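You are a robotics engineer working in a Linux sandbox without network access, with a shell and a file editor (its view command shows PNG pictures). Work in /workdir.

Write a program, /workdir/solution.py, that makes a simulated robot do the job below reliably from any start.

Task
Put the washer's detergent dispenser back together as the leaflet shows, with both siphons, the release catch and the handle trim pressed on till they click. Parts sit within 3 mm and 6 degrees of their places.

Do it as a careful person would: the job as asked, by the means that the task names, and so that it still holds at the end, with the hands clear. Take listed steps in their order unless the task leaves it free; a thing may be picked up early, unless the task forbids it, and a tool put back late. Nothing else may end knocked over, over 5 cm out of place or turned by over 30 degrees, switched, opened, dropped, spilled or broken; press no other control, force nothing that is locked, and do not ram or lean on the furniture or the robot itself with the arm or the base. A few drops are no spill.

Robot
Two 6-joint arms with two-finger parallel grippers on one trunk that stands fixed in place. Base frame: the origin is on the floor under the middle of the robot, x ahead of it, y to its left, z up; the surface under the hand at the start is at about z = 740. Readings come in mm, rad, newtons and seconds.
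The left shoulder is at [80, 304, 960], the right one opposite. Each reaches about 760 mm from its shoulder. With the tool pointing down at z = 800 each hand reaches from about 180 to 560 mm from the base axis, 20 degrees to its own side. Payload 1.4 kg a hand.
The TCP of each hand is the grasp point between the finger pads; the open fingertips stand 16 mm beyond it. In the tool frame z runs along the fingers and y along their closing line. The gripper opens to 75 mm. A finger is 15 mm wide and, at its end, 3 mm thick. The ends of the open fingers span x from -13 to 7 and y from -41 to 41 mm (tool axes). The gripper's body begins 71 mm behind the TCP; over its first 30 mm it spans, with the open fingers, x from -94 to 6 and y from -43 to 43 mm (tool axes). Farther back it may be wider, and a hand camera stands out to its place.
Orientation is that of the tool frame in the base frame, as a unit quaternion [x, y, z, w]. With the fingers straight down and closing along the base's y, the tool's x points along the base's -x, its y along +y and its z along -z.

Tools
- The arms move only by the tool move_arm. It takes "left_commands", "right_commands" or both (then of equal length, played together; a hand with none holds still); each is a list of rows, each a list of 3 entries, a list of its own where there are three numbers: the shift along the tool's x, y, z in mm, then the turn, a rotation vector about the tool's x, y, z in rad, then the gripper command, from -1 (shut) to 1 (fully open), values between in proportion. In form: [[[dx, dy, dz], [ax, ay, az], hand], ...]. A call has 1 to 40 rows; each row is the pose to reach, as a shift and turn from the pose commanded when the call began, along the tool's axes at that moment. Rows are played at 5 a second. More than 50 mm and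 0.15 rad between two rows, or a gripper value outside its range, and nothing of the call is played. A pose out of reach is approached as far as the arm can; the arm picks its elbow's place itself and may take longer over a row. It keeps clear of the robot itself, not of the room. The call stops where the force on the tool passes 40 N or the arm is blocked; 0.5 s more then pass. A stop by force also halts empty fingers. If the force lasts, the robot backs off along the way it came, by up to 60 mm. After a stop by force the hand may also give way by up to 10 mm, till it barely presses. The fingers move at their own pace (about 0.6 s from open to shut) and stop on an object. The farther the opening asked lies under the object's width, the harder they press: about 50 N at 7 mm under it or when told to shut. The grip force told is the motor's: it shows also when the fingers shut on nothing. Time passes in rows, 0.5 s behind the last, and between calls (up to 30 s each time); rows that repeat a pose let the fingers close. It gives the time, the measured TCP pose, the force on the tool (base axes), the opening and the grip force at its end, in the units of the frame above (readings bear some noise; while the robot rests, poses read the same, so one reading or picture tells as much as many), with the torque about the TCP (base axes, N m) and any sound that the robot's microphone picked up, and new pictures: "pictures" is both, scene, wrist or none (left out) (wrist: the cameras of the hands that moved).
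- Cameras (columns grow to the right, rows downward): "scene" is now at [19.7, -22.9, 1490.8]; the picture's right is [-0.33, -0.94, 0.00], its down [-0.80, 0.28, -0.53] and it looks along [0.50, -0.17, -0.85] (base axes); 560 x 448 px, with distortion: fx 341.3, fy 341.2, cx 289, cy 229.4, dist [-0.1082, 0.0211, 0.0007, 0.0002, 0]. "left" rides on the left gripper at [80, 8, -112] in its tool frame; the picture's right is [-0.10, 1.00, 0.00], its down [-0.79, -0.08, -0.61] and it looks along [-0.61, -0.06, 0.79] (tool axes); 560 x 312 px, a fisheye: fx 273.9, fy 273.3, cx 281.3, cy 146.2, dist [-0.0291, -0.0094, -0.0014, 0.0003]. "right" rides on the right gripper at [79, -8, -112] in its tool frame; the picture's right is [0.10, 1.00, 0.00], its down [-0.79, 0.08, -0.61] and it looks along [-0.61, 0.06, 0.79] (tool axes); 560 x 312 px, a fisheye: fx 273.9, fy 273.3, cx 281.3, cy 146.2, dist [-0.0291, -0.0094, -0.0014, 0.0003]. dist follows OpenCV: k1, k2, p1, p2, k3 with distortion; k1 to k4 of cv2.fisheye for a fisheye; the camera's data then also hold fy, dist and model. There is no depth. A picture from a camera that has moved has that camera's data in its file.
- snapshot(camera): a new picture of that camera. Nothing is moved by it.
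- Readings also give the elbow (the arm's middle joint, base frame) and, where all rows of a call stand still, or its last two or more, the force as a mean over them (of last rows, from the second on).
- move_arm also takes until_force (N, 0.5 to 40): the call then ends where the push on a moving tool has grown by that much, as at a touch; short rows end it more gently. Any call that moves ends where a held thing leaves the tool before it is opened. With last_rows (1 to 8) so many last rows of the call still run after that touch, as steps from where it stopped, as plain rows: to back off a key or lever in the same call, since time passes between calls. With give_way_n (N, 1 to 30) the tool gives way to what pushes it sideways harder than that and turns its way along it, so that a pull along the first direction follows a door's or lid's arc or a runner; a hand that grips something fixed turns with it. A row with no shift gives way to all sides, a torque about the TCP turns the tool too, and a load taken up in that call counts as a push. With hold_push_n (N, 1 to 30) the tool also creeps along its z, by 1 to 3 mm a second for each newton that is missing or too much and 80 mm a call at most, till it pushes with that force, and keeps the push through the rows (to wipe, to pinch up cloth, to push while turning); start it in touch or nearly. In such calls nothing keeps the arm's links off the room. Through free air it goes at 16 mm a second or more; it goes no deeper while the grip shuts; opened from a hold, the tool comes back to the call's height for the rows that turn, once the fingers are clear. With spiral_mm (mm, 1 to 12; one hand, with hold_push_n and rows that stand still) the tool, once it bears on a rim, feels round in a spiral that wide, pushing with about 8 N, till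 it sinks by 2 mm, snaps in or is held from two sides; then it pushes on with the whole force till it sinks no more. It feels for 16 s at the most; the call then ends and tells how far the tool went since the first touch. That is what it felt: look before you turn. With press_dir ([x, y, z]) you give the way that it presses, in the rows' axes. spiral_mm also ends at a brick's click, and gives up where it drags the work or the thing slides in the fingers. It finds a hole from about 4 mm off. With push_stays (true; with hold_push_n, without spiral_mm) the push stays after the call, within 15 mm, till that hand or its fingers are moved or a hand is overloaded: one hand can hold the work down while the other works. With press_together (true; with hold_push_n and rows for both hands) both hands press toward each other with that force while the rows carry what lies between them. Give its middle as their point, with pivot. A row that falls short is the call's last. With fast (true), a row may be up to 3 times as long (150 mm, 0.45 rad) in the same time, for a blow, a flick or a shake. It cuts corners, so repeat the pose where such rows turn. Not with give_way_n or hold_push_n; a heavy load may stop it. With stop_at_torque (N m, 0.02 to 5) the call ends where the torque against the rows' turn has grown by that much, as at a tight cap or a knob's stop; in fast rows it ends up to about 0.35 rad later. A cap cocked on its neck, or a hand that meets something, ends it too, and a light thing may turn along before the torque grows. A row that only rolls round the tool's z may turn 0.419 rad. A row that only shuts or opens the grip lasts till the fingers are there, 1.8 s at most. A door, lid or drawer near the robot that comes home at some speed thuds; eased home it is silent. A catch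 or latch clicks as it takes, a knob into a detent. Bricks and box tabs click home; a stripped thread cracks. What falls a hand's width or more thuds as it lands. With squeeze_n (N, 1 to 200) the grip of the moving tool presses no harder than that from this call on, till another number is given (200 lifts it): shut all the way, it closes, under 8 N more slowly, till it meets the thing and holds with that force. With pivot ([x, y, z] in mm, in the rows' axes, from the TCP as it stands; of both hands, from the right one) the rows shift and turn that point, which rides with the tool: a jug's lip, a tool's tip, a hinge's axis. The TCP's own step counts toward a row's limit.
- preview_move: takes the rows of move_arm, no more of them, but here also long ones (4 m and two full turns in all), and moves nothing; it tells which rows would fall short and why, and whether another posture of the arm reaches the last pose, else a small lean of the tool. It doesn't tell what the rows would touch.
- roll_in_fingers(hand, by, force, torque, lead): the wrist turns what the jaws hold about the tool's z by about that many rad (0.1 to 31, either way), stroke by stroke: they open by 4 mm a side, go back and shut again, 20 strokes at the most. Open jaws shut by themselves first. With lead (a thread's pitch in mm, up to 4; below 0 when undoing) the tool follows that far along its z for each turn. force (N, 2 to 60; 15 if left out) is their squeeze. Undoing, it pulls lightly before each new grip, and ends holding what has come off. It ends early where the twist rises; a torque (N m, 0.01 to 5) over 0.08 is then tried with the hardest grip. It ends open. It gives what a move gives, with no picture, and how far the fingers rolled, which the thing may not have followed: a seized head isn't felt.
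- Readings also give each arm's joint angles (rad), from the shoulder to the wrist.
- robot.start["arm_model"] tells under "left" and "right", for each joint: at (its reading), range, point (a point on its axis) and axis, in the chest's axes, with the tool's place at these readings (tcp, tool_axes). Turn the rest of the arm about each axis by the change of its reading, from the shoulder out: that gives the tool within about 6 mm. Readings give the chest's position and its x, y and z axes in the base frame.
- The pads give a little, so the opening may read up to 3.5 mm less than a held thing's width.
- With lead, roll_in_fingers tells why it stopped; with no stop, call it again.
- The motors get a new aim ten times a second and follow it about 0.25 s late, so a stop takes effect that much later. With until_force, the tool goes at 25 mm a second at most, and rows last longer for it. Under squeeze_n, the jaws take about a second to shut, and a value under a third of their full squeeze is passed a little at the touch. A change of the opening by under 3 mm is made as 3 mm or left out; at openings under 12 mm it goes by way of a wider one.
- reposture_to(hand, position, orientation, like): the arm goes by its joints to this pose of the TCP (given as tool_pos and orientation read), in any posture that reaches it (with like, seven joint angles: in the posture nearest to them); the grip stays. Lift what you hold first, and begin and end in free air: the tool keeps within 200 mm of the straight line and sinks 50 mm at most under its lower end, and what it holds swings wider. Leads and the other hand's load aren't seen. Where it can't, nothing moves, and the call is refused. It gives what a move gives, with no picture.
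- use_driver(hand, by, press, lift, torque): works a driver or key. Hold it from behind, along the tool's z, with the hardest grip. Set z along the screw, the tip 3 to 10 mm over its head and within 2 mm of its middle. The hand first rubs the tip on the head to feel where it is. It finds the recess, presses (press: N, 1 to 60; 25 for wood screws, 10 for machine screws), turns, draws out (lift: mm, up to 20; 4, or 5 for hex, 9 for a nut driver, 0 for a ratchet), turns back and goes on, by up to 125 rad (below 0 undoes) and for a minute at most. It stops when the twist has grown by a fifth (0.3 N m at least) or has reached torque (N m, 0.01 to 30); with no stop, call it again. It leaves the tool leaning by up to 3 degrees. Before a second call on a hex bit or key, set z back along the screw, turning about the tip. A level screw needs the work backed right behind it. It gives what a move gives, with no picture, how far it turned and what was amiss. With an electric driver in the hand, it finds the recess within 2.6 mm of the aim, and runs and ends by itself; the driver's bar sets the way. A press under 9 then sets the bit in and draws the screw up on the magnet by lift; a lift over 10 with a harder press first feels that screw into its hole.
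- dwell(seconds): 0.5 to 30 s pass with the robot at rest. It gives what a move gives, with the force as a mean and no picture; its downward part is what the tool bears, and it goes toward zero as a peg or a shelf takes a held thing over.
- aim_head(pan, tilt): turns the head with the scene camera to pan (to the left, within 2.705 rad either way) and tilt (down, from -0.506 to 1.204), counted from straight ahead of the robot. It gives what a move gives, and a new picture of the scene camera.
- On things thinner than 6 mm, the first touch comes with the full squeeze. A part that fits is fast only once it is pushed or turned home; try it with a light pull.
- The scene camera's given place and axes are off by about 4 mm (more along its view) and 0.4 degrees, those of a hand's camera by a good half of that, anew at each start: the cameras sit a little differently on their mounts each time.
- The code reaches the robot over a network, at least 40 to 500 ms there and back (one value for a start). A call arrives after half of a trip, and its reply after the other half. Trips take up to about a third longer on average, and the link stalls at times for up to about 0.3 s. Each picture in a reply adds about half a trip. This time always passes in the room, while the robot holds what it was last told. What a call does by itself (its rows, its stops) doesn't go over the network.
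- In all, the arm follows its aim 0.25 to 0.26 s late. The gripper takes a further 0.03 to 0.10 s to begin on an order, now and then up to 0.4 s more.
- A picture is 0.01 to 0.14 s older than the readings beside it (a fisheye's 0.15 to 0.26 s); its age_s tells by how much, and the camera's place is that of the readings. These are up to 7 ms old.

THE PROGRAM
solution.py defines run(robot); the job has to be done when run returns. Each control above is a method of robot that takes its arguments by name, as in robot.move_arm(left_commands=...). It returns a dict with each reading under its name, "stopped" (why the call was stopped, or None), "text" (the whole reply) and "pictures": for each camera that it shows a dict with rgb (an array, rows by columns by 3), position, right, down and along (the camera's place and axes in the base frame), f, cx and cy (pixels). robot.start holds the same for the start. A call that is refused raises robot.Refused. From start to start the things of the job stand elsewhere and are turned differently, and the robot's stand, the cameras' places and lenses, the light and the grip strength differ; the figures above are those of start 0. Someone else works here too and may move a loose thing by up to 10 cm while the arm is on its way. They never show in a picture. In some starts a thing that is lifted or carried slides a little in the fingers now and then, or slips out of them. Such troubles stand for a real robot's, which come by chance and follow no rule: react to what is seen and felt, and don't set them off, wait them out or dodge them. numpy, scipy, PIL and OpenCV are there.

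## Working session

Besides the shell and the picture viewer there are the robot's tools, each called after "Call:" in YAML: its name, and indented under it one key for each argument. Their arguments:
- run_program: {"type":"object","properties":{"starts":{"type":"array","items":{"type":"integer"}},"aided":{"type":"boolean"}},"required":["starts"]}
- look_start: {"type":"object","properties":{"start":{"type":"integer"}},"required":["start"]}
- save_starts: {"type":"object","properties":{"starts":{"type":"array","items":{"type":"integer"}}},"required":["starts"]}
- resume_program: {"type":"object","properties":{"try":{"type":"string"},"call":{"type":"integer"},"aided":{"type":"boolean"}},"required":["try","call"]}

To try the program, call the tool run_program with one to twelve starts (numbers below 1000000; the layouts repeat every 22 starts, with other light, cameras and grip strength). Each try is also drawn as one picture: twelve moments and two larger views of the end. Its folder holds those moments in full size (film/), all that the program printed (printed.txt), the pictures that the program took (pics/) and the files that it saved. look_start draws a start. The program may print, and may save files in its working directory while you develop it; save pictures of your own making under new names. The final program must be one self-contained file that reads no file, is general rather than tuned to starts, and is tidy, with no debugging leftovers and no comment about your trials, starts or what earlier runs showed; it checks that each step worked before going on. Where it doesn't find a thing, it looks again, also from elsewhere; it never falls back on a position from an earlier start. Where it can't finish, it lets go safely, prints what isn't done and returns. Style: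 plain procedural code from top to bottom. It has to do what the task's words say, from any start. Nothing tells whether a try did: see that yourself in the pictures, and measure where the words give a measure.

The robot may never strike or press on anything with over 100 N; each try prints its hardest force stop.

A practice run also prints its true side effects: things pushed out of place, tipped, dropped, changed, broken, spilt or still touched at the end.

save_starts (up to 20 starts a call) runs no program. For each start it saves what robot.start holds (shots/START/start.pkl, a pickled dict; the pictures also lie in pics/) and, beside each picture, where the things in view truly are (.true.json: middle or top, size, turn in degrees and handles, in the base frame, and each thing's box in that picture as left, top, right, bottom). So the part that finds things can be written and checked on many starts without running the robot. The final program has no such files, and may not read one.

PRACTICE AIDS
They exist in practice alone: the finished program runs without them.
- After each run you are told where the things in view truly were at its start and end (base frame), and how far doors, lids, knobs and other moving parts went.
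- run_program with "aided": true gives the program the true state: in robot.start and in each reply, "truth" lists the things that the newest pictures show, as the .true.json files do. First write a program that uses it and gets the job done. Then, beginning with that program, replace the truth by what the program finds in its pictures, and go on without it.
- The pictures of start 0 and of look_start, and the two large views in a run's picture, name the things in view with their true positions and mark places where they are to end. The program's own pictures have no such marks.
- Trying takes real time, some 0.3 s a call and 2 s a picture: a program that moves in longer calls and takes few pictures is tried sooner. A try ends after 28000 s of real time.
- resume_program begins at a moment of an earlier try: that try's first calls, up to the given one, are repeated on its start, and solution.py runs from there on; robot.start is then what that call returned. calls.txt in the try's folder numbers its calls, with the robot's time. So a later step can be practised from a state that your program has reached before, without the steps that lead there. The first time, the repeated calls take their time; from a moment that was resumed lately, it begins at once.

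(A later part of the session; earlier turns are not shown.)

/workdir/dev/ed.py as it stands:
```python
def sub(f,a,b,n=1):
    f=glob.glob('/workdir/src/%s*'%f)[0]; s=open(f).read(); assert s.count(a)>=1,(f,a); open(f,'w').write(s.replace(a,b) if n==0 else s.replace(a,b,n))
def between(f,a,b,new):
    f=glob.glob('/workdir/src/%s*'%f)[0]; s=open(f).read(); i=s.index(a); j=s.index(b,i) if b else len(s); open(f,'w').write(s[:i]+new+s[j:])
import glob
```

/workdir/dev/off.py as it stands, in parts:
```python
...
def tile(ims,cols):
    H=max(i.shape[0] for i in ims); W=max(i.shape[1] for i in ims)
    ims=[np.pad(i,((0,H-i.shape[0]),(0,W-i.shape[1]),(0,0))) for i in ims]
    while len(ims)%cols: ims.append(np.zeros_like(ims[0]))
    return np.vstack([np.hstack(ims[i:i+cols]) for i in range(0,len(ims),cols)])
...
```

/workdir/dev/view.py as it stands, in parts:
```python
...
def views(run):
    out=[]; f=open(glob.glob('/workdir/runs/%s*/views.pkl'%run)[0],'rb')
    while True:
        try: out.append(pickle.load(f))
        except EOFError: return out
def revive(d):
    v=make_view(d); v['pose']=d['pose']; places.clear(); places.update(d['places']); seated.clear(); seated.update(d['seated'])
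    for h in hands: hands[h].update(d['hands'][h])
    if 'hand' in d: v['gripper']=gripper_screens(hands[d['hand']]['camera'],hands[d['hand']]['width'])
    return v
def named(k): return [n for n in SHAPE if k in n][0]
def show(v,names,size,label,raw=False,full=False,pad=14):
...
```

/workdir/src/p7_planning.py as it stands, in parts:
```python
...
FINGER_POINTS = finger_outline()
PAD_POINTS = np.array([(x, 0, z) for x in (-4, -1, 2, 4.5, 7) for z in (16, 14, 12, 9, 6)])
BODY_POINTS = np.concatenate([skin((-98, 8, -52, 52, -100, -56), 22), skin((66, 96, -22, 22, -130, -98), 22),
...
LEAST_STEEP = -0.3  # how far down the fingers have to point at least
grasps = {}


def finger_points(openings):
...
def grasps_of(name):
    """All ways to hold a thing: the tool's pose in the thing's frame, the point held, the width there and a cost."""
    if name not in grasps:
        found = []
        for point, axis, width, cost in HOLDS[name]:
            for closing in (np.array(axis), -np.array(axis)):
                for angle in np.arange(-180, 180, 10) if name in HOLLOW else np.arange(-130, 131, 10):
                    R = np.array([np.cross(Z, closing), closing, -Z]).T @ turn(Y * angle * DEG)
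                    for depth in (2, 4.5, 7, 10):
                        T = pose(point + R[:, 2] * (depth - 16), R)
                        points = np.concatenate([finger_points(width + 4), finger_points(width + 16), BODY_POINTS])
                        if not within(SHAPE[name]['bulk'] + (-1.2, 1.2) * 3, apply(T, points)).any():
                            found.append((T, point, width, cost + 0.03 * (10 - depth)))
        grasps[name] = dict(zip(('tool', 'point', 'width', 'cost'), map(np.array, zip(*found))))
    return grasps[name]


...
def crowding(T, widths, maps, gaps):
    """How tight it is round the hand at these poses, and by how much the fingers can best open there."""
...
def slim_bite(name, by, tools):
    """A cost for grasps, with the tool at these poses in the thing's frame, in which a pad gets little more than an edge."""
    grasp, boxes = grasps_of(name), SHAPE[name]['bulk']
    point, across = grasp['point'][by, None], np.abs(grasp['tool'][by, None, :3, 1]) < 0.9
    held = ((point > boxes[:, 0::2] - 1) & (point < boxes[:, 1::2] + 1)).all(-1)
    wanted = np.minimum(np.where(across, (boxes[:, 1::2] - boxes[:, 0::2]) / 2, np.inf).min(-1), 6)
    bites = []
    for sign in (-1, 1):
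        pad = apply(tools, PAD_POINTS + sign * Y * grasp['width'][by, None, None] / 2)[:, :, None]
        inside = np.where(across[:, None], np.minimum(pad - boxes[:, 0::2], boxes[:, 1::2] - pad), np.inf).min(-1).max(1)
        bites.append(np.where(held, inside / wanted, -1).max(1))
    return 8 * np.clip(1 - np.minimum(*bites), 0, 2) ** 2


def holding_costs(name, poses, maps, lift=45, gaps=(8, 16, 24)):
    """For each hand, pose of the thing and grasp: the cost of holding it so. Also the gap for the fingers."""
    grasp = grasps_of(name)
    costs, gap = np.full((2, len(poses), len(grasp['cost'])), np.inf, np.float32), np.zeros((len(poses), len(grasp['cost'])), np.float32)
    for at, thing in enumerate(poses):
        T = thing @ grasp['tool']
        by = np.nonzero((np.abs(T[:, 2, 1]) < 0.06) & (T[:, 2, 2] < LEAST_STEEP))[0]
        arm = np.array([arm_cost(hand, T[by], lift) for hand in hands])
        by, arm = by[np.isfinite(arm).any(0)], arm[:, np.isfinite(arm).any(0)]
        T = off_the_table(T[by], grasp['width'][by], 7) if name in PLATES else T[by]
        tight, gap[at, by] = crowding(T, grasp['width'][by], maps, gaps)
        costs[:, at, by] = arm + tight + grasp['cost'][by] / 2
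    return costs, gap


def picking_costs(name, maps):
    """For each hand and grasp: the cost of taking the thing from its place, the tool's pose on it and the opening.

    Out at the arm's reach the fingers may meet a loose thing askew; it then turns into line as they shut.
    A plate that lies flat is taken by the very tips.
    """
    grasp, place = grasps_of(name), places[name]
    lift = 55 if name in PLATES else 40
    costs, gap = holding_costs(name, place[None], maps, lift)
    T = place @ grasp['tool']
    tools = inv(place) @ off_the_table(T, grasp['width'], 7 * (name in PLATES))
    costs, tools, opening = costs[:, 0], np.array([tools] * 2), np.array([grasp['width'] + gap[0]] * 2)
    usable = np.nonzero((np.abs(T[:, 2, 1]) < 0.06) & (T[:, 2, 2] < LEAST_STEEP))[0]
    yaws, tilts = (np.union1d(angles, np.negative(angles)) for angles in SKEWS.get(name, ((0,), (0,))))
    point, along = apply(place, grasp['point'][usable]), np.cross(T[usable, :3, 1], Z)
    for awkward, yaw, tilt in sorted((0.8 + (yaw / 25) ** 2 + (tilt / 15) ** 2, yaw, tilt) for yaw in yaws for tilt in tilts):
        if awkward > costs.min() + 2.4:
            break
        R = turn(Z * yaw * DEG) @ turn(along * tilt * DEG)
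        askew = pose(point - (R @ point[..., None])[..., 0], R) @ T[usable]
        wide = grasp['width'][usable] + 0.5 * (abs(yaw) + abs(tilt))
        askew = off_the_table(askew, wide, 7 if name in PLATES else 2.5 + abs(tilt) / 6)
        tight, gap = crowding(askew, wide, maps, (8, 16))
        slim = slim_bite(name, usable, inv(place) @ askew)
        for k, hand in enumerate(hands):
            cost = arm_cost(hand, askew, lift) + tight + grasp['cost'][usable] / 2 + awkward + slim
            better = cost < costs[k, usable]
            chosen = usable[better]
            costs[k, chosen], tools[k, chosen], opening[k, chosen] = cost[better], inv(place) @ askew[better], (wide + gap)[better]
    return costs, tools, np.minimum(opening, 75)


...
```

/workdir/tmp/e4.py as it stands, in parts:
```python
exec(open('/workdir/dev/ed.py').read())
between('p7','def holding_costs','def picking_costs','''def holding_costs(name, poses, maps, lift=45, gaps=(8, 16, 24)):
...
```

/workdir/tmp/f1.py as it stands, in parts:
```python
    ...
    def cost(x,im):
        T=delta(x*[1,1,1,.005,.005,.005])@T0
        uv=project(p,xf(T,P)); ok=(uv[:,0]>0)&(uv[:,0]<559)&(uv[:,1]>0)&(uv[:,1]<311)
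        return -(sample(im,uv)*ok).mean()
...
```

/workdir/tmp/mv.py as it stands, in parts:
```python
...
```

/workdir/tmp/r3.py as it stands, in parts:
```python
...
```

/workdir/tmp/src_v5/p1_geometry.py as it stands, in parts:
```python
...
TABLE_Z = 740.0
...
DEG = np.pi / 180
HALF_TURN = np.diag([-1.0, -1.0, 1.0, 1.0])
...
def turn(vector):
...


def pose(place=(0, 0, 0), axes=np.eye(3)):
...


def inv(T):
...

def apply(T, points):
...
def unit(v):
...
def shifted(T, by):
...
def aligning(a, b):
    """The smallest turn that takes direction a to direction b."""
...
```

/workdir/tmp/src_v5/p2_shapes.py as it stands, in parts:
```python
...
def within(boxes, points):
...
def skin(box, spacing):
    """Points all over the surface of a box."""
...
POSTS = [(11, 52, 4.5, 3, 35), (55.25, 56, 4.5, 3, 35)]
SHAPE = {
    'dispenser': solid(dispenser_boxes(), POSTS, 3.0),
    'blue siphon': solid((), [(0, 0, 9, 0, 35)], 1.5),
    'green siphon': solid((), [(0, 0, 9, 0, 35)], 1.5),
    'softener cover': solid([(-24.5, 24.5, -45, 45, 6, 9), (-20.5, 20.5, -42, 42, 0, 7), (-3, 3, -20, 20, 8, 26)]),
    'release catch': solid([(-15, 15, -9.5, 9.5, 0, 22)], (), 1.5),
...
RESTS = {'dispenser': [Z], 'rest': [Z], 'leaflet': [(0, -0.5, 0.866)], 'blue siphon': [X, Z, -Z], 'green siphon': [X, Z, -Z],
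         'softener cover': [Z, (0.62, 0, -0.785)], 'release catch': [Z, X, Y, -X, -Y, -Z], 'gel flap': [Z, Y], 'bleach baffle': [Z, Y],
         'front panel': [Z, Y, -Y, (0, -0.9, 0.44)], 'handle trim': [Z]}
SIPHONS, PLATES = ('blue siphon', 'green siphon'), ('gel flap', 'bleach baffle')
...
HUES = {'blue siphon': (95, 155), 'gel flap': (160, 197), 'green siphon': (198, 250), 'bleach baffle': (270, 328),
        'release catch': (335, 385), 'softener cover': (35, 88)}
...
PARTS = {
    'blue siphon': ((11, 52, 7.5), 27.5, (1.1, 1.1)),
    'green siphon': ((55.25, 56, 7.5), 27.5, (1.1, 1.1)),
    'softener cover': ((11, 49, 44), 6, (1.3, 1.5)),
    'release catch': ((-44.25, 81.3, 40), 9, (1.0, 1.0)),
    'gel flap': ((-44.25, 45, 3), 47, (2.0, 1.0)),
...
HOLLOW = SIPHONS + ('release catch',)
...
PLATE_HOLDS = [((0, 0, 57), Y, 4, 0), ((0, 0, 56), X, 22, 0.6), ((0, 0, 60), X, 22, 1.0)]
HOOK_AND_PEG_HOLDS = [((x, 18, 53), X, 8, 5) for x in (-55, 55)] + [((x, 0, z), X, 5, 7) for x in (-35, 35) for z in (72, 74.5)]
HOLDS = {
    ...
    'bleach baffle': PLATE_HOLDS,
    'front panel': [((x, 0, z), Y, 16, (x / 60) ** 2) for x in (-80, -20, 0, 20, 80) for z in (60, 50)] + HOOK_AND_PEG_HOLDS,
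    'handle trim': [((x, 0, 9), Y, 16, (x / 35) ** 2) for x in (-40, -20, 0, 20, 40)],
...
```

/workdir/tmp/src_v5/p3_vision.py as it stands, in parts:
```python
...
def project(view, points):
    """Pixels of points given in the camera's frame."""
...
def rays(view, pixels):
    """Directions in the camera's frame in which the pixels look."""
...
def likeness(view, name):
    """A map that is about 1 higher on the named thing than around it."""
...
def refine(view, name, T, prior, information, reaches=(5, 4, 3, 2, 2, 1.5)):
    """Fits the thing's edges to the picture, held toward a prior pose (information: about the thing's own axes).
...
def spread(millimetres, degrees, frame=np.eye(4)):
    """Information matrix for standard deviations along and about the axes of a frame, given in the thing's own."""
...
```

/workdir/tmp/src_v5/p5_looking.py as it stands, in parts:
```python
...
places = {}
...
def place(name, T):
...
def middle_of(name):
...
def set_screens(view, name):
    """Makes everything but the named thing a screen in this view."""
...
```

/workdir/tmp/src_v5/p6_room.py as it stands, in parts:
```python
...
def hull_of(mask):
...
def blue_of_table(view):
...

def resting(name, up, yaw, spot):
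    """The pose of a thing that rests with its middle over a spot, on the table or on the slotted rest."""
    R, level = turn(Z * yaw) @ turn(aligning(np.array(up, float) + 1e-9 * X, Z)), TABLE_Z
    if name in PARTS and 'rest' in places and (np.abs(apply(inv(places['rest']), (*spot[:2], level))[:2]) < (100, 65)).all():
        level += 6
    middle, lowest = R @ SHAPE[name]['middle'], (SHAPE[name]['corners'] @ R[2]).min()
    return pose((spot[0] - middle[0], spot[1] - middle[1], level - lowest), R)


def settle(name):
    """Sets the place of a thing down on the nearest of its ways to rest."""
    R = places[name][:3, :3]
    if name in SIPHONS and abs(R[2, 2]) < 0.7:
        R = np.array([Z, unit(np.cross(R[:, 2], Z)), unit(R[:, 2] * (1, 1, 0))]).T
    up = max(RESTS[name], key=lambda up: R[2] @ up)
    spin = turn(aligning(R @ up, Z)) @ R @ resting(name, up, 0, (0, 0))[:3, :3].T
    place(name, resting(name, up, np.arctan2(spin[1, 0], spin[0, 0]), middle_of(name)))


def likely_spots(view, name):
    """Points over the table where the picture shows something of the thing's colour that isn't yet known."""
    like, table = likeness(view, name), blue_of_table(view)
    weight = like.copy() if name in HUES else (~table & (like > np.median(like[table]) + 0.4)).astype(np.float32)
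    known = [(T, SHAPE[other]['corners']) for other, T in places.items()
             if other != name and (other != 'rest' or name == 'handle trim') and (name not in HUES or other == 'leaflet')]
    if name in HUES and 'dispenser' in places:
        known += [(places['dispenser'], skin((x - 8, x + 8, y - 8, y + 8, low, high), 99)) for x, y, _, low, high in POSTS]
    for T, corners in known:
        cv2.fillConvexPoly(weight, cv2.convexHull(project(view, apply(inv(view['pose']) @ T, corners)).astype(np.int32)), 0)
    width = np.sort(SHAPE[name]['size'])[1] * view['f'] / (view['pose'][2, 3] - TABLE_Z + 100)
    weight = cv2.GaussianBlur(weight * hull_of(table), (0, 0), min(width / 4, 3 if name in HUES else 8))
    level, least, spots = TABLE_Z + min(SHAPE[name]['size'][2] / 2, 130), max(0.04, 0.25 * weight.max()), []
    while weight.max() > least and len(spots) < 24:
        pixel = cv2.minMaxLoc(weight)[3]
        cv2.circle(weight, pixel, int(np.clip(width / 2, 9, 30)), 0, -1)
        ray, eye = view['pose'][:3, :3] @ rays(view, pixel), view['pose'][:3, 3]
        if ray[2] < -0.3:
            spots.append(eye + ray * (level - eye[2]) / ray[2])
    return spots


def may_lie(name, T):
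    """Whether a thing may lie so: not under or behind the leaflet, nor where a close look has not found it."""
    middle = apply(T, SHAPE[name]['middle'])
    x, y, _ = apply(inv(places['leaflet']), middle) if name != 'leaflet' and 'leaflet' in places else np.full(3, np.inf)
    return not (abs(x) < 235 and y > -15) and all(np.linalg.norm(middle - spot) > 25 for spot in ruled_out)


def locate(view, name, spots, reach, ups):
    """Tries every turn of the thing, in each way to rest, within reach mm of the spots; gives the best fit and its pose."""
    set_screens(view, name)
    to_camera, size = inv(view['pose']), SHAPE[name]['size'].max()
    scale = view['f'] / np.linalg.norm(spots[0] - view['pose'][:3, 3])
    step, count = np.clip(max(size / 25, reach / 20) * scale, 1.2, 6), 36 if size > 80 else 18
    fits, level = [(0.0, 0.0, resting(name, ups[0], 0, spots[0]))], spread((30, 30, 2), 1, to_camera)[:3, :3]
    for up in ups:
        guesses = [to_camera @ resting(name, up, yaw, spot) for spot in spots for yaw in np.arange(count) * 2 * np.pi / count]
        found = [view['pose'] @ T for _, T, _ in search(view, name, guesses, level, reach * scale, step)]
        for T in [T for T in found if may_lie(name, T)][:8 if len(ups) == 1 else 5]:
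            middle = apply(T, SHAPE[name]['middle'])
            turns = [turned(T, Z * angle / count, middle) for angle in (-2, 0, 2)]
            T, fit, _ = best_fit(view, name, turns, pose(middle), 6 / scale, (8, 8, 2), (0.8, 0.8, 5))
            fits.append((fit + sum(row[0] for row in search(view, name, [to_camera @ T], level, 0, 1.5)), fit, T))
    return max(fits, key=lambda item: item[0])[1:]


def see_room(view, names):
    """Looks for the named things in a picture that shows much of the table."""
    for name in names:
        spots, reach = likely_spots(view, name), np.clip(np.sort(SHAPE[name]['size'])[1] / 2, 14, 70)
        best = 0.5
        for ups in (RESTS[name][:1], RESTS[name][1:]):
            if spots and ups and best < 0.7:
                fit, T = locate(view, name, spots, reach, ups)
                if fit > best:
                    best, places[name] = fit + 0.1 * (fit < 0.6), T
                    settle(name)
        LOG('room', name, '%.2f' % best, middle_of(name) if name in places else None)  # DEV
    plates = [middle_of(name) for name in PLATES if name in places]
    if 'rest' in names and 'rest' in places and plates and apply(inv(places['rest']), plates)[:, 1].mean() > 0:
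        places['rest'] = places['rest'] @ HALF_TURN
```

```bash
cd /workdir && awk '/#42 /,/#62 /' runs/028_start227/printed.txt | cut -c1-190; python tmp/mv.py 300 6 028_227:43,44,45,47,50,53:blue% 028_220:14:blue% 028_229:24:blue% 028_227:12:blue% 028_238:177,178:panel% 028_220:156:flap%
```

```text
#42 work pose: stay 18.4 move 19.8 there 18.4
inspect blue siphon left 0.98 [392.8  17.2 748.9] [1. 0. 0.]
#43 mouth blue siphon 35.0 0.21
plan blue siphon 4.6 right w18+24 lean 49->-39 skew 0 roll -2->73 m 0.73 0.70 to [385. -45.] up [0. 0. 1.] yaw 30 gap 24
  pick 0.55 [26.5  1.8 44.5][ 0.4 -0.3  0.7] anchor [-1.3 -2.5 -2.7]
#44   pick 0.10 [ 5.4 -1.9 16.9][ 0.2  0.3 -0.2] anchor [-1.3 -2.5 -2.7]
#45 inspect blue siphon left 0.98 [392.2  16.5 748.9] [ 1.  0. -0.]
#46 mouth blue siphon 35.0 0.72
plan blue siphon 4.6 right w18+24 lean 49->-39 skew 0 roll -2->73 m 0.72 0.70 to [385. -45.] up [0. 0. 1.] yaw 30 gap 24
  pick 0.70 [27.9  2.1 44.7][0.9 0.1 1.1] anchor [-1.3 -2.8 -3. ]
#47   pick 0.02 [ 1.4 -2.  17.6][ 0.3 -0.7  0.1] anchor [-1.3 -2.8 -3. ]
#48 inspect blue siphon left 0.95 [392.9  16.9 748.9] [ 1. -0.  0.]
#49 mouth blue siphon 35.0 0.20
plan blue siphon 4.6 right w18+24 lean 49->-39 skew 0 roll -1->73 m 0.73 0.70 to [385. -45.] up [0. 0. 1.] yaw 30 gap 24
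  pick 0.54 [27.9  1.2 43.7][0.7 0.1 0.8] anchor [-1.6 -2.8 -2.9]
#50   pick 0.02 [ 1.8 -1.5 18.6][ 0.3 -0.6  0.2] anchor [-1.6 -2.8 -2.9]
#51 inspect blue siphon left 0.88 [392.6  15.1 749.1] [1. 0. 0.]
#52 mouth blue siphon 0.0 1.72
plan blue siphon 4.6 right w18+24 lean 49->-39 skew 0 roll -3->73 m 0.72 0.70 to [385. -45.] up [0. 0. 1.] yaw 30 gap 24
  pick 0.59 [26.7  2.9 44. ][ 2.  -0.1  1.8] anchor [-1.3 -2.4 -2.7]
#53   pick 0.04 [ 2.4 -2.1 18.3][ 0.5 -0.6  0. ] anchor [-1.3 -2.4 -2.7]
#54 inspect blue siphon left 0.93 [391.9  16.2 749.1] [1. 0. 0.]
#55 mouth blue siphon 0.0 1.18
plan blue siphon 4.6 right w18+24 lean 49->-39 skew 0 roll -2->73 m 0.72 0.70 to [385. -45.] up [0. 0. 1.] yaw 30 gap 24
  pick 0.37 [23.6  1.3 45.1][-0.2  0.  -0. ] anchor [0. 0. 0.]
#56 inspect blue siphon left 0.89 [393.1  17.2 748.9] [ 1. -0.  0.]
#57 mouth blue siphon 35.0 0.21
plan blue siphon 4.6 right w18+24 lean 49->-39 skew 0 roll -2->73 m 0.73 0.70 to [385. -45.] up [0. 0. 1.] yaw 30 gap 24
  pick 0.69 [27.2  1.2 43.7][-0.  -0.3  0. ] anchor [-2.2 -2.3 -3.2]
#58   pick 0.02 [ 3.6 -0.6 18. ][-0.  -0.1  0.1] anchor [-2.2 -2.3 -3.2]
#59 inspect blue siphon left 0.91 [393.1  15.4 748.9] [ 1. -0.  0.]
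#60 mouth blue siphon 35.0 0.55
plan blue siphon 5.9 left w18+24 lean 0->0 skew 0 roll -88->15 m 0.51 0.31 to [400. -54.] up [1. 0. 0.] yaw 59 gap 24
  pick 0.96 [ 0.5 -2.2 50.4][ 0.4 -0.1  0.9] anchor [-0.6  1.8 -0.2]
#61   pick 0.67 [ 0.7  0.6 19.8][-0.1  0.1  1.9] anchor [-1.   1.9 -0.2]
#62   pick 0.60 [ 1.2 -0.5 -0.3][-0.1  0.2 -2.1] anchor [-0.7  1.5 -0.2]
```

View /workdir/tmp/v.png

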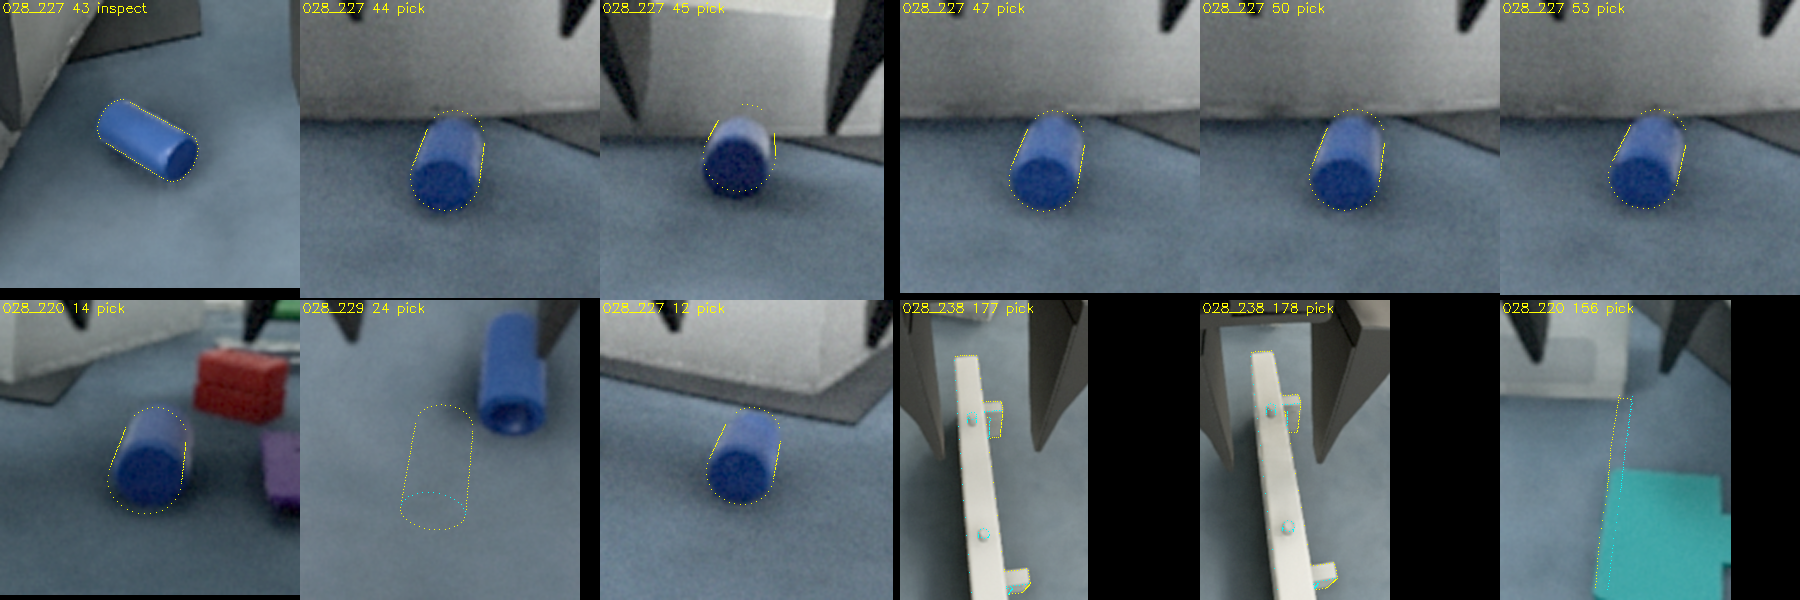

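```bash
cd /workdir
cat > tmp/r4.py <<'E'
import sys,zlib,time; A=sys.argv; __name__='x'; exec(open('/workdir/dev/view.py').read())
C='243:122:catch 244:40:catch 244:51:trim 244:66:cover 244:105:panel 245:123:flap 245:151:trim 246:144:flap 250:75:cover 250:112:flap 250:154:trim 250:170:baffle 255:60:trim 255:193:baffle 255:218:catch 256:126:baffle 257:64:trim 257:141:panel 243:104:flap 243:82:panel 250:88:panel 248:110:catch'.split()
ims=[]; cache={}
for c in C:
    s,i,n=c.split(':'); i=int(i); n=named(n)
    if s not in cache: cache={s:views('029_start'+s)}
    V=cache[s]
    while V[i]['tag'] not in('inspect','unseen'): i+=1
    v=revive(V[i]); t=[t for t in V[i]['truth'] if t['name']==n]
    print(c,i,V[i]['tag'],middle_of(n) if n in places else None,places[n][2,:3],'true',[(x['centre'],x['yaw'],x['tilt']) for x in t], 'in disp frame',apply(inv(places['dispenser']),t[0]['centre']) if t else '')
    ims.append(show(v,[n],300,c,False,False,70))
cv2.imwrite('/workdir/tmp/v.png',tile(ims,6))
E
python tmp/r4.py
```

```text
243:122:catch 124 inspect [462.8  124.32 751.04] [0. 0. 1.] true [([469.0, 47.0, 781.0], 168.0, 1)] in disp frame [-21.39 126.36  37.85]
244:40:catch 42 inspect [ 513.39 -247.51  750.99] [-0.  0.  1.] true [([512.0, -254.0, 805.0], -101.0, 1)] in disp frame [-14.03  81.2   60.28]
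244:51:trim 53 inspect [ 338.54 -269.58  747.3 ] [ 0. -0.  1.] true [([354.0, -298.0, 798.0], 89.0, 1)] in disp frame [ 35.66 -72.03  56.23]
244:66:cover 66 inspect [ 435.72 -360.54  752.09] [ 0.62 -0.   -0.78] true [([449.0, -325.0, 804.0], 93.0, 9)] in disp frame [58.72 20.85 59.95]
244:105:panel 107 unseen [ 343.49 -220.75  776.5 ] [0. 0. 1.] true [([380.0, -98.0, 770.0], -52.0, 90)] in disp frame [-167.42  -55.     27.47]
245:123:flap 125 unseen [481.91 231.07 778.5 ] [0. 0. 1.] true [([442.0, 190.0, 753.0], 99.0, 105)] in disp frame [-144.61 -191.92    9.98]
245:151:trim 153 inspect [ 616.28 -293.6   747.21] [-0. -0.  1.] true [([630.0, -354.0, 775.0], -110.0, 174)] in disp frame [-140.59  383.4    34.9 ]
246:144:flap 146 inspect [373.91  15.89 772.04] [0. 0. 1.] true [([345.0, 20.0, 792.0], -19.0, 94)] in disp frame [-45.04  54.45  47.37]
250:75:cover 77 unseen [374.18 -68.46 753.  ] [0. 0. 1.] true [([368.0, -88.0, 805.0], -4.0, 1)] in disp frame [30.26 83.92 62.03]
250:112:flap 114 unseen [432.66 -13.53 772.5 ] [0. 0. 1.] true [([496.0, 52.0, 773.0], 105.0, 90)] in disp frame [-135.46   -5.05   28.09]
250:154:trim 156 unseen [359.15  80.55 747.  ] [0. 0. 1.] true [([420.0, 26.0, 801.0], -175.0, 90)] in disp frame [-56.46  -2.28  55.82]
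250:170:baffle 172 unseen [321.28 -26.12 772.5 ] [0. 0. 1.] true [([342.0, 17.0, 805.0], -155.0, 59)] in disp frame [ 19.27 -22.4   60.35]
255:60:trim 62 inspect [318.98  97.62 747.02] [ 0. -0.  1.] true [([373.0, -18.0, 798.0], -8.0, 1)] in disp frame [27.4  58.89 53.35]
255:193:baffle 195 unseen [366.05  35.29 772.5 ] [0. 0. 1.] true [([415.0, 58.0, 806.0], -156.0, 56)] in disp frame [ 2.98 -6.19 60.13]
255:218:catch 220 inspect [ 489.74 -164.5   751.38] [ 0.01  0.   -1.  ] true [([429.0, -403.0, 784.0], -1.0, 1)] in disp frame [ 57.61 452.    30.  ]
256:126:baffle 128 unseen [515.31 297.1  772.5 ] [0. 0. 1.] true [([525.0, 321.0, 809.0], -179.0, 64)] in disp frame [64.   37.47 64.96]
257:64:trim 66 unseen [384.91  53.27 747.  ] [0. 0. 1.] true [([432.0, -8.0, 800.0], 4.0, 1)] in disp frame [-55.84  31.12  56.03]
257:141:panel 143 inspect [389.99 154.92 776.37] [-0. -0.  1.] true [([432.0, -37.0, 830.0], -169.0, 1)] in disp frame [-45.61  57.83  82.91]
243:104:flap 106 unseen [474.26 172.38 772.5 ] [0. 0. 1.] true [([565.0, 186.0, 770.0], -145.0, 101)] in disp frame [-159.84   28.7    29.  ]
243:82:panel 84 unseen [514.09 266.14 776.5 ] [0. 0. 1.] true [([627.0, 237.0, 758.0], -157.0, 102)] in disp frame [-237.06    2.96   19.25]
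250:88:panel 90 inspect [500.21 264.65 754.96] [-0. -1. -0.] true [([500.0, 264.0, 759.0], -112.0, 99)] in disp frame [-209.21 -206.47   16.8 ]
248:110:catch 112 unseen [363.57 -83.87 751.  ] [0. 0. 1.] true [([359.0, -218.0, 756.0], -120.0, 91)] in disp frame [  8.25 -52.25  12.06]
```

View /workdir/tmp/v.png

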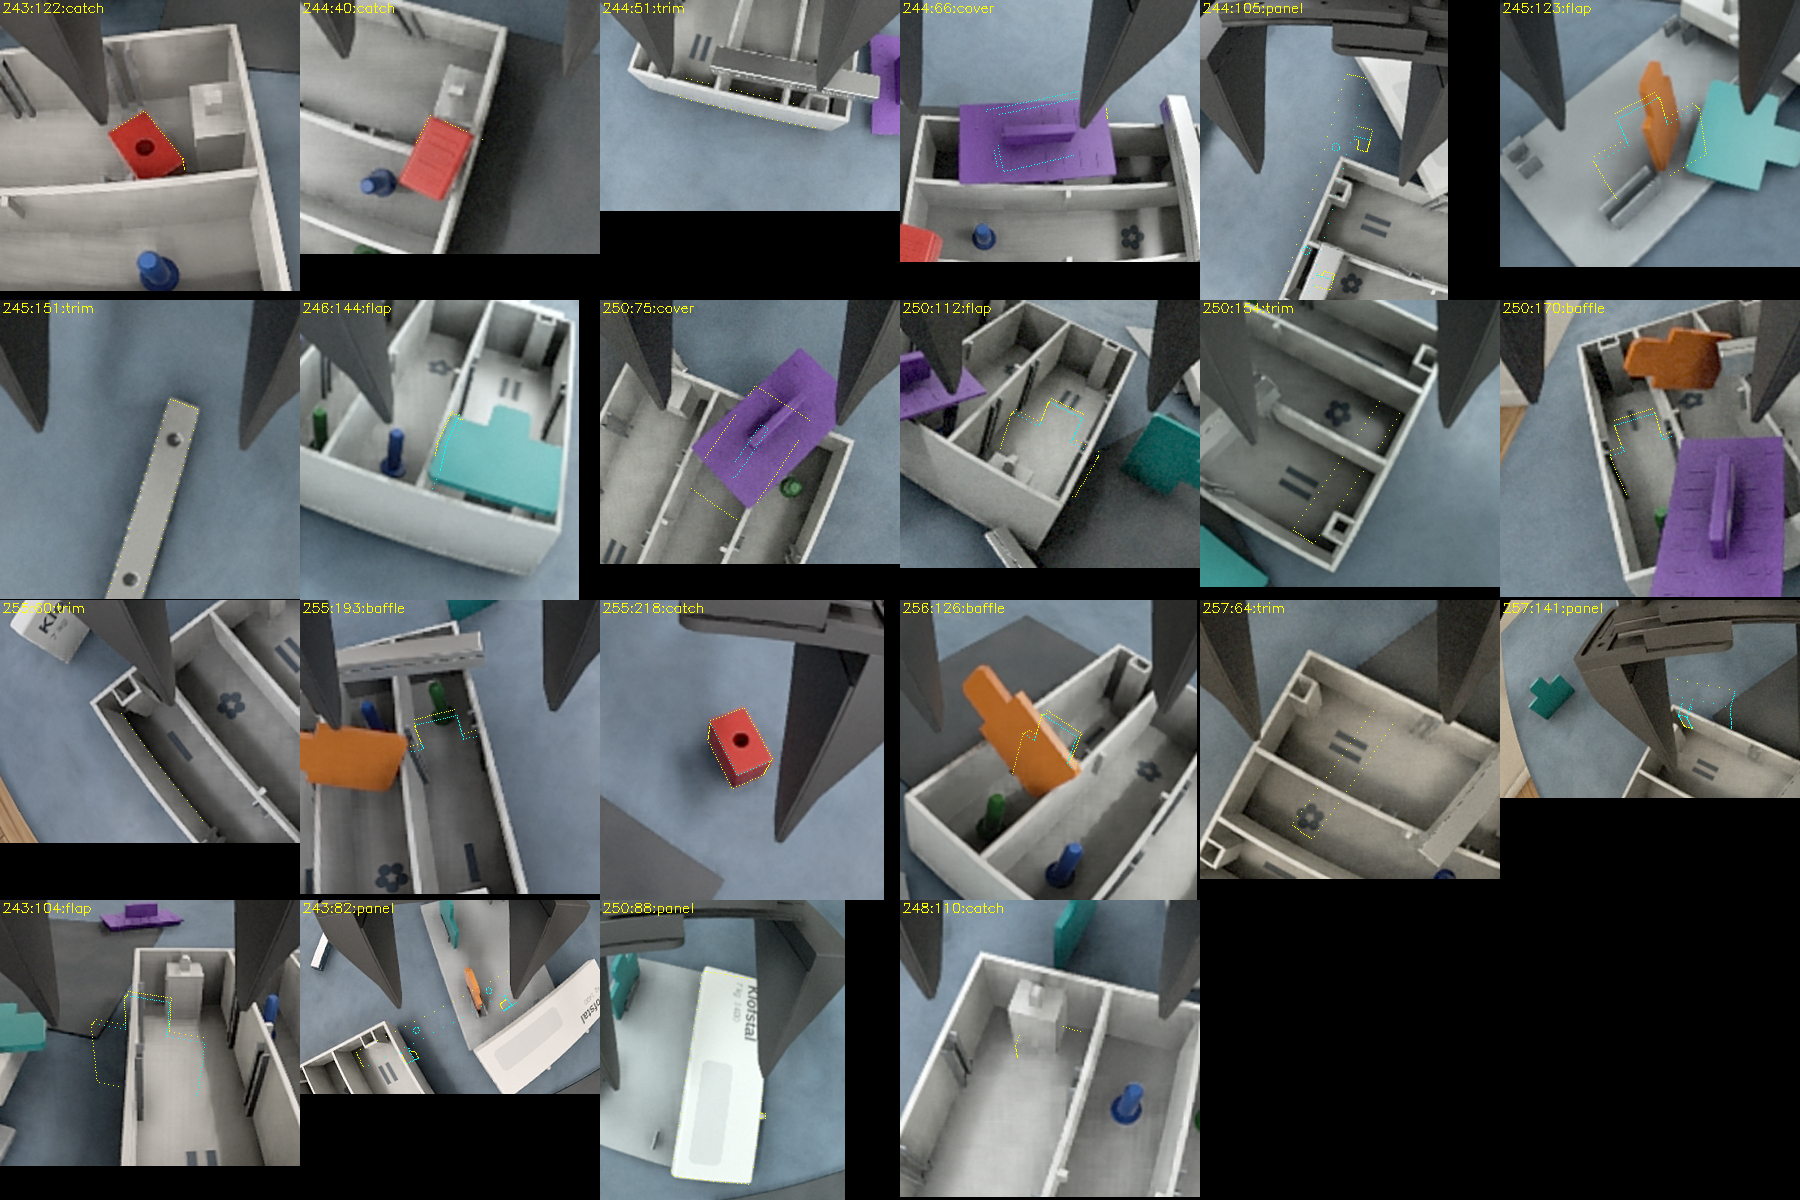

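```bash
cd /workdir && cat > tmp/e.py <<'E'
exec(open('/workdir/dev/ed.py').read())
# --- shapes
sub('p2',"HOOK_AND_PEG_HOLDS = [((x, 18, 53), X, 8, 5) for x in (-55, 55)] + [((x, 0, z), X, 5, 7) for x in (-35, 35) for z in (72, 74.5)]",
 "LYING_PANEL_HOLDS = [((x, 18, 53), X, 8, 5) for x in (-55, 55)] + [((x, 0, 33), Z, 66, 2 + abs(x) / 40) for x in (-80, 0, 80)]")
sub('p2',"+ HOOK_AND_PEG_HOLDS","+ LYING_PANEL_HOLDS")
# --- room
between('p6','def resting(','def likely_spots','''def resting(name, up, yaw, spot):
    """The pose of a thing that rests with its middle over a spot: on the table, on the slotted rest or in the dispenser."""
    R, level = turn(Z * yaw) @ turn(aligning(np.array(up, float) + 1e-9 * X, Z)), TABLE_Z
    if name in PARTS and is_over('rest', spot):
        level += 6
    elif name in PARTS and is_over('dispenser', spot):
        level = places['dispenser'][2, 3] + 3
    middle, lowest = R @ SHAPE[name]['middle'], (SHAPE[name]['corners'] @ R[2]).min()
    return pose((spot[0] - middle[0], spot[1] - middle[1], level - lowest), R)


def is_over(base, spot, margin=0):
    return base in places and (np.abs(apply(inv(places[base]), (*spot[:2], TABLE_Z))[:2]) < SHAPE[base]['size'][:2] / 2 + margin).all()


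def settled(name, T):
    """The nearest of a thing's ways to rest."""
    R = T[:3, :3]
    if name in SIPHONS and abs(R[2, 2]) < 0.7:
        R = np.array([Z, unit(np.cross(R[:, 2], Z)), unit(R[:, 2] * (1, 1, 0))]).T
    elif name in PLATES and R[2, 1] < -0.7:
        R = R @ HALF_TURN[:3, :3]
    up = max(RESTS[name], key=lambda up: R[2] @ up)
    spin = turn(aligning(R @ up, Z)) @ R @ resting(name, up, 0, (0, 0))[:3, :3].T
    return resting(name, up, np.arctan2(spin[1, 0], spin[0, 0]), apply(T, SHAPE[name]['middle']))


def settle(name):
    place(name, settled(name, places[name]))


def is_propped(name, T):
    """Whether a part at this pose lies on or against something, rather than in one of its ways to rest."""
    rest, middle = settled(name, T), SHAPE[name]['middle']
    axis = 2 if name in SIPHONS else slice(3)
    tilt = np.abs(np.abs(T[2, axis]) - np.abs(rest[2, axis])).max()
    return name in PARTS and (tilt > 0.12 or apply(T - rest, middle)[2] > 12)


def unexplained(view, name):
    """A map of where the picture shows something of the thing's colour over the table that isn't yet known."""
    like, table = likeness(view, name), blue_of_table(view)
    weight = like.copy() if name in HUES else (~table & (like > np.median(like[table]) + 0.4)).astype(np.float32)
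    known = [(T, SHAPE[other]['corners']) for other, T in places.items()
             if other != name and (other != 'rest' or name == 'handle trim') and (name not in HUES or other == 'leaflet')]
    if name in HUES and 'dispenser' in places:
        known += [(places['dispenser'], skin((x - 8, x + 8, y - 8, y + 8, low, high), 99)) for x, y, _, low, high in POSTS if name in SIPHONS]
    for T, corners in known:
        cv2.fillConvexPoly(weight, cv2.convexHull(project(view, apply(inv(view['pose']) @ T, corners)).astype(np.int32)), 0)
    return weight * hull_of(table)


''')
between('p6','def likely_spots','    level, least, spots','''def likely_spots(view, name):
    """Points over the table where the thing may be."""
    width = np.sort(SHAPE[name]['size'])[1] * view['f'] / (view['pose'][2, 3] - TABLE_Z + 100)
    weight = cv2.GaussianBlur(unexplained(view, name), (0, 0), min(width / 4, 3 if name in HUES else 8))
''')
between('p6','def may_lie','def locate','''def may_lie(name, T):
    """Whether a thing may lie so: not under or behind the leaflet or in the dispenser's walls, nor where it was sought in vain."""
    middle = apply(T, SHAPE[name]['middle'])
    x, y, _ = apply(inv(places['leaflet']), middle) if name != 'leaflet' and 'leaflet' in places else np.full(3, np.inf)
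    if name in PARTS and is_over('dispenser', middle, 20):
        if within(SHAPE['dispenser']['bulk'], apply(inv(places['dispenser']) @ T, SHAPE[name]['edges'][:, 0])).mean() > 0.25:
            return False
    return not (abs(x) < 235 and y > -15) and all(np.linalg.norm(middle - spot) > 25 for spot in ruled_out)


''')
sub('p6','def see_room(','''def colour_patch(view, name):
    """The pixels of the largest patch of a part's colour."""
    count, labels, sizes, _ = cv2.connectedComponentsWithStats((unexplained(view, name) > 0.5).astype(np.uint8))
    return np.argwhere(labels == (1 + sizes[1:, cv2.CC_STAT_AREA].argmax() if count > 1 else -1))[:, ::-1]


def share_covered(view, name, T, patch):
    """How much of a patch of pixels a thing at this pose accounts for."""
    hull = cv2.convexHull(project(view, apply(inv(view['pose']) @ T, SHAPE[name]['corners'])).round().astype(np.int32))
    return cv2.fillConvexPoly(np.zeros(view['rgb'].shape[:2], np.uint8), hull, 1)[patch[:, 1], patch[:, 0]].mean()


def poses_like(view, name, patch, attitudes):
    """For each attitude the pose in which the thing is about as wide as a patch of pixels in all directions, the likest first."""
    eye, sight = view['pose'][:3, 3], rays(view, patch) @ view['pose'][:3, :3].T
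    ahead = unit(sight.mean(0))
    ways = turn(np.arange(16)[:, None] * ahead * np.pi / 8) @ unit(np.cross(ahead, X))
    points = SHAPE[name]['edges'][::3, 0] if name in SIPHONS else SHAPE[name]['corners']
    points, far = (points - SHAPE[name]['middle']) @ np.swapaxes(attitudes, 1, 2), (TABLE_Z + 40 - eye[2]) / ahead[2]
    seen, model = (sight @ ways.T / (sight @ ahead)[:, None]).max(0), (points @ ways.T / (far + points @ ahead)[..., None]).max(1)
    centred = np.eye(16) - ways @ ways.T / 8
    scale = model @ centred @ seen / np.sum(model @ centred * model, 1)
    rest = seen - scale[:, None] * model
    middle = eye + (ahead + rest @ ways / 8) * far / scale[:, None]
    height = middle[:, 2] + points[..., 2].min(1) - TABLE_Z
    order = np.argsort(np.abs(rest @ centred).mean(1) + (np.abs(height - 32) > 45))
    return pose(middle - attitudes @ SHAPE[name]['middle'], attitudes)[order]


def locate_propped(view, name, patch):
    """Fits a coloured part to its patch, level on the dispenser's rim or in any attitude; gives the best fit and its pose."""
    set_screens(view, name)
    eye, to_camera, fits = view['pose'][:3, 3], inv(view['pose']), []
    level = np.array([resting(name, up, yaw, (0, 0))[:3, :3] for up in RESTS[name] for yaw in np.arange(72) * np.pi / 36])
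    guesses = [(T, 0.12, 10, 10) for T in poses_like(view, name, patch, Rotation.random(4000, random_state=0).as_matrix())[:24]]
    for T in poses_like(view, name, patch, level)[:24]:
        middle, rise = apply(T, SHAPE[name]['middle']), places['dispenser'][2, 3] + 50 - apply(T, SHAPE[name]['corners'])[:, 2].min()
        if abs(rise) < 20 and is_over('dispenser', middle, 10):
            guesses.append((shifted(T, (middle - eye) * rise / (middle - eye)[2]), 0, 1.5, 1.5))
    for T, unlikely, millimetres, degrees in guesses:
        known = spread((8, 8, millimetres), (degrees, degrees, 10), inv(T) @ pose(apply(T, SHAPE[name]['middle'])))
        T, fit, _ = refine(view, name, to_camera @ T, to_camera @ T, known, (8, 6, 4, 3, 2, 2, 1.5))
        T = view['pose'] @ T
        fits.append(((fit - unlikely) * share_covered(view, name, T, patch) * may_lie(name, T), T))
    return max(fits, key=lambda item: item[0])


def see_room(''')
# --- planning
sub('p7','''            for closing in (np.array(axis), -np.array(axis)):
                for angle in np.arange(-180, 180, 10) if name in HOLLOW else np.arange(-130, 131, 10):
                    R = np.array([np.cross(Z, closing), closing, -Z]).T @ turn(Y * angle * DEG)''','''            for closing in (np.array(axis), -np.array(axis)):
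                back = Y if closing[2] else Z
                for angle in np.arange(-180, 180, 10) if name in HOLLOW or closing[2] else np.arange(-130, 131, 10):
                    R = np.array([np.cross(back, closing), closing, -back]).T @ turn(Y * angle * DEG)''')
sub('p7','''def holding_costs(name, poses, maps, lift=45, gaps=(8, 16, 24)):
    """For each hand, pose of the thing and grasp: the cost of holding it so. Also the gap for the fingers."""''','''def from_above(name, thing, propped):
    """The grasps in which the fingers point down. They close level too, unless there may be room under the thing."""
    T = thing @ grasps_of(name)['tool']
    return np.nonzero((T[:, 2, 2] < LEAST_STEEP) & ((np.abs(T[:, 2, 1]) < 0.06) | propped | (name == 'front panel')))[0]


def holding_costs(name, poses, maps, lift=45, propped=False):
    """For each hand, pose of the thing and grasp: the cost of holding it so. Also the gap for the fingers."""''')
sub('p7',"        T = thing @ grasp['tool']\n        by = np.nonzero((np.abs(T[:, 2, 1]) < 0.06) & (T[:, 2, 2] < LEAST_STEEP))[0]\n","        T, by = thing @ grasp['tool'], from_above(name, thing, propped)\n")
sub('p7',"crowding(T, grasp['width'][by], maps, gaps)","crowding(T, grasp['width'][by], maps, (8, 16, 24))")
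sub('p7','''    lift = 55 if name in PLATES else 40
    costs, gap = holding_costs(name, place[None], maps, lift)''','''    lift, propped = 55 if name in PLATES else 40, is_propped(name, place)
    costs, gap = holding_costs(name, place[None], maps, lift, propped)''')
sub('p7',"    usable = np.nonzero((np.abs(T[:, 2, 1]) < 0.06) & (T[:, 2, 2] < LEAST_STEEP))[0]\n","    usable = from_above(name, place, propped)\n")
sub('p7',"apply(place, grasp['point'][usable]), np.cross(T[usable, :3, 1], Z)","apply(place, grasp['point'][usable]), unit(np.cross(T[usable, :3, 1], Z))")
sub('p7',"    return costs, tools, np.minimum(opening, 75)","""    for hand, axes in failed_picks.get(name, ()):
        k = list(hands).index(hand)
        costs[k] += np.sum(axes * (place @ tools[k])[:, :3, :3], (1, 2)) > 1 + 2 * np.cos(30 * DEG)
    return costs, tools, np.minimum(opening, 75)""")
sub('p7',"grasps = {}\n","grasps = {}\nfailed_picks = {}  # the hand and its axes in each vain attempt on a thing since it was last taken up\n")
sub('p7',"np.inf).min(-1), 6)","np.inf).min(-1), 8)")
sub('p7',"PAD_POINTS = np.array([(x, 0, z) for x in (-4, -1, 2, 4.5, 7) for z in (16, 14, 12, 9, 6)])","PAD_POINTS = np.array([(x, 0, z) for x in (-4, -1, 2, 5) for z in (16, 14, 12, 9, 6)])")
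E
python tmp/e.py; python tmp/r3.py | grep -v "slim 0.0\|w 5 \|w 22 skew 0"
```

```text
028_start223 131 handle trim w 16 skew 23 slim 3.2 OK
028_start227 12 blue siphon w 18 skew 0 slim 0.1 FAIL
028_start227 17 green siphon w 18 skew 0 slim 0.1 FAIL
028_start227 44 blue siphon w 18 skew 0 slim 0.1 FAIL
028_start227 47 blue siphon w 18 skew 0 slim 0.1 FAIL
028_start227 50 blue siphon w 18 skew 0 slim 0.1 FAIL
028_start227 53 blue siphon w 18 skew 0 slim 0.1 FAIL
028_start227 56 blue siphon w 18 skew 0 slim 0.1 FAIL
028_start227 58 blue siphon w 18 skew 0 slim 0.1 FAIL
028_start227 190 handle trim w 16 skew 23 slim 3.2 OK
029_start245 65 handle trim w 16 skew 23 slim 3.2 OK
029_start248 22 blue siphon w 18 skew 15 slim 0.5 OK
029_start255 169 handle trim w 16 skew 10 slim 0.3 FAIL
029_start255 171 handle trim w 16 skew 20 slim 4.9 FAIL
029_start255 177 handle trim w 16 skew 16 slim 0.3 FAIL
029_start256 49 release catch w 30 skew 32 slim 17.0 FAIL
031_start256 8 release catch w 30 skew 18 slim 1.1 FAIL
```

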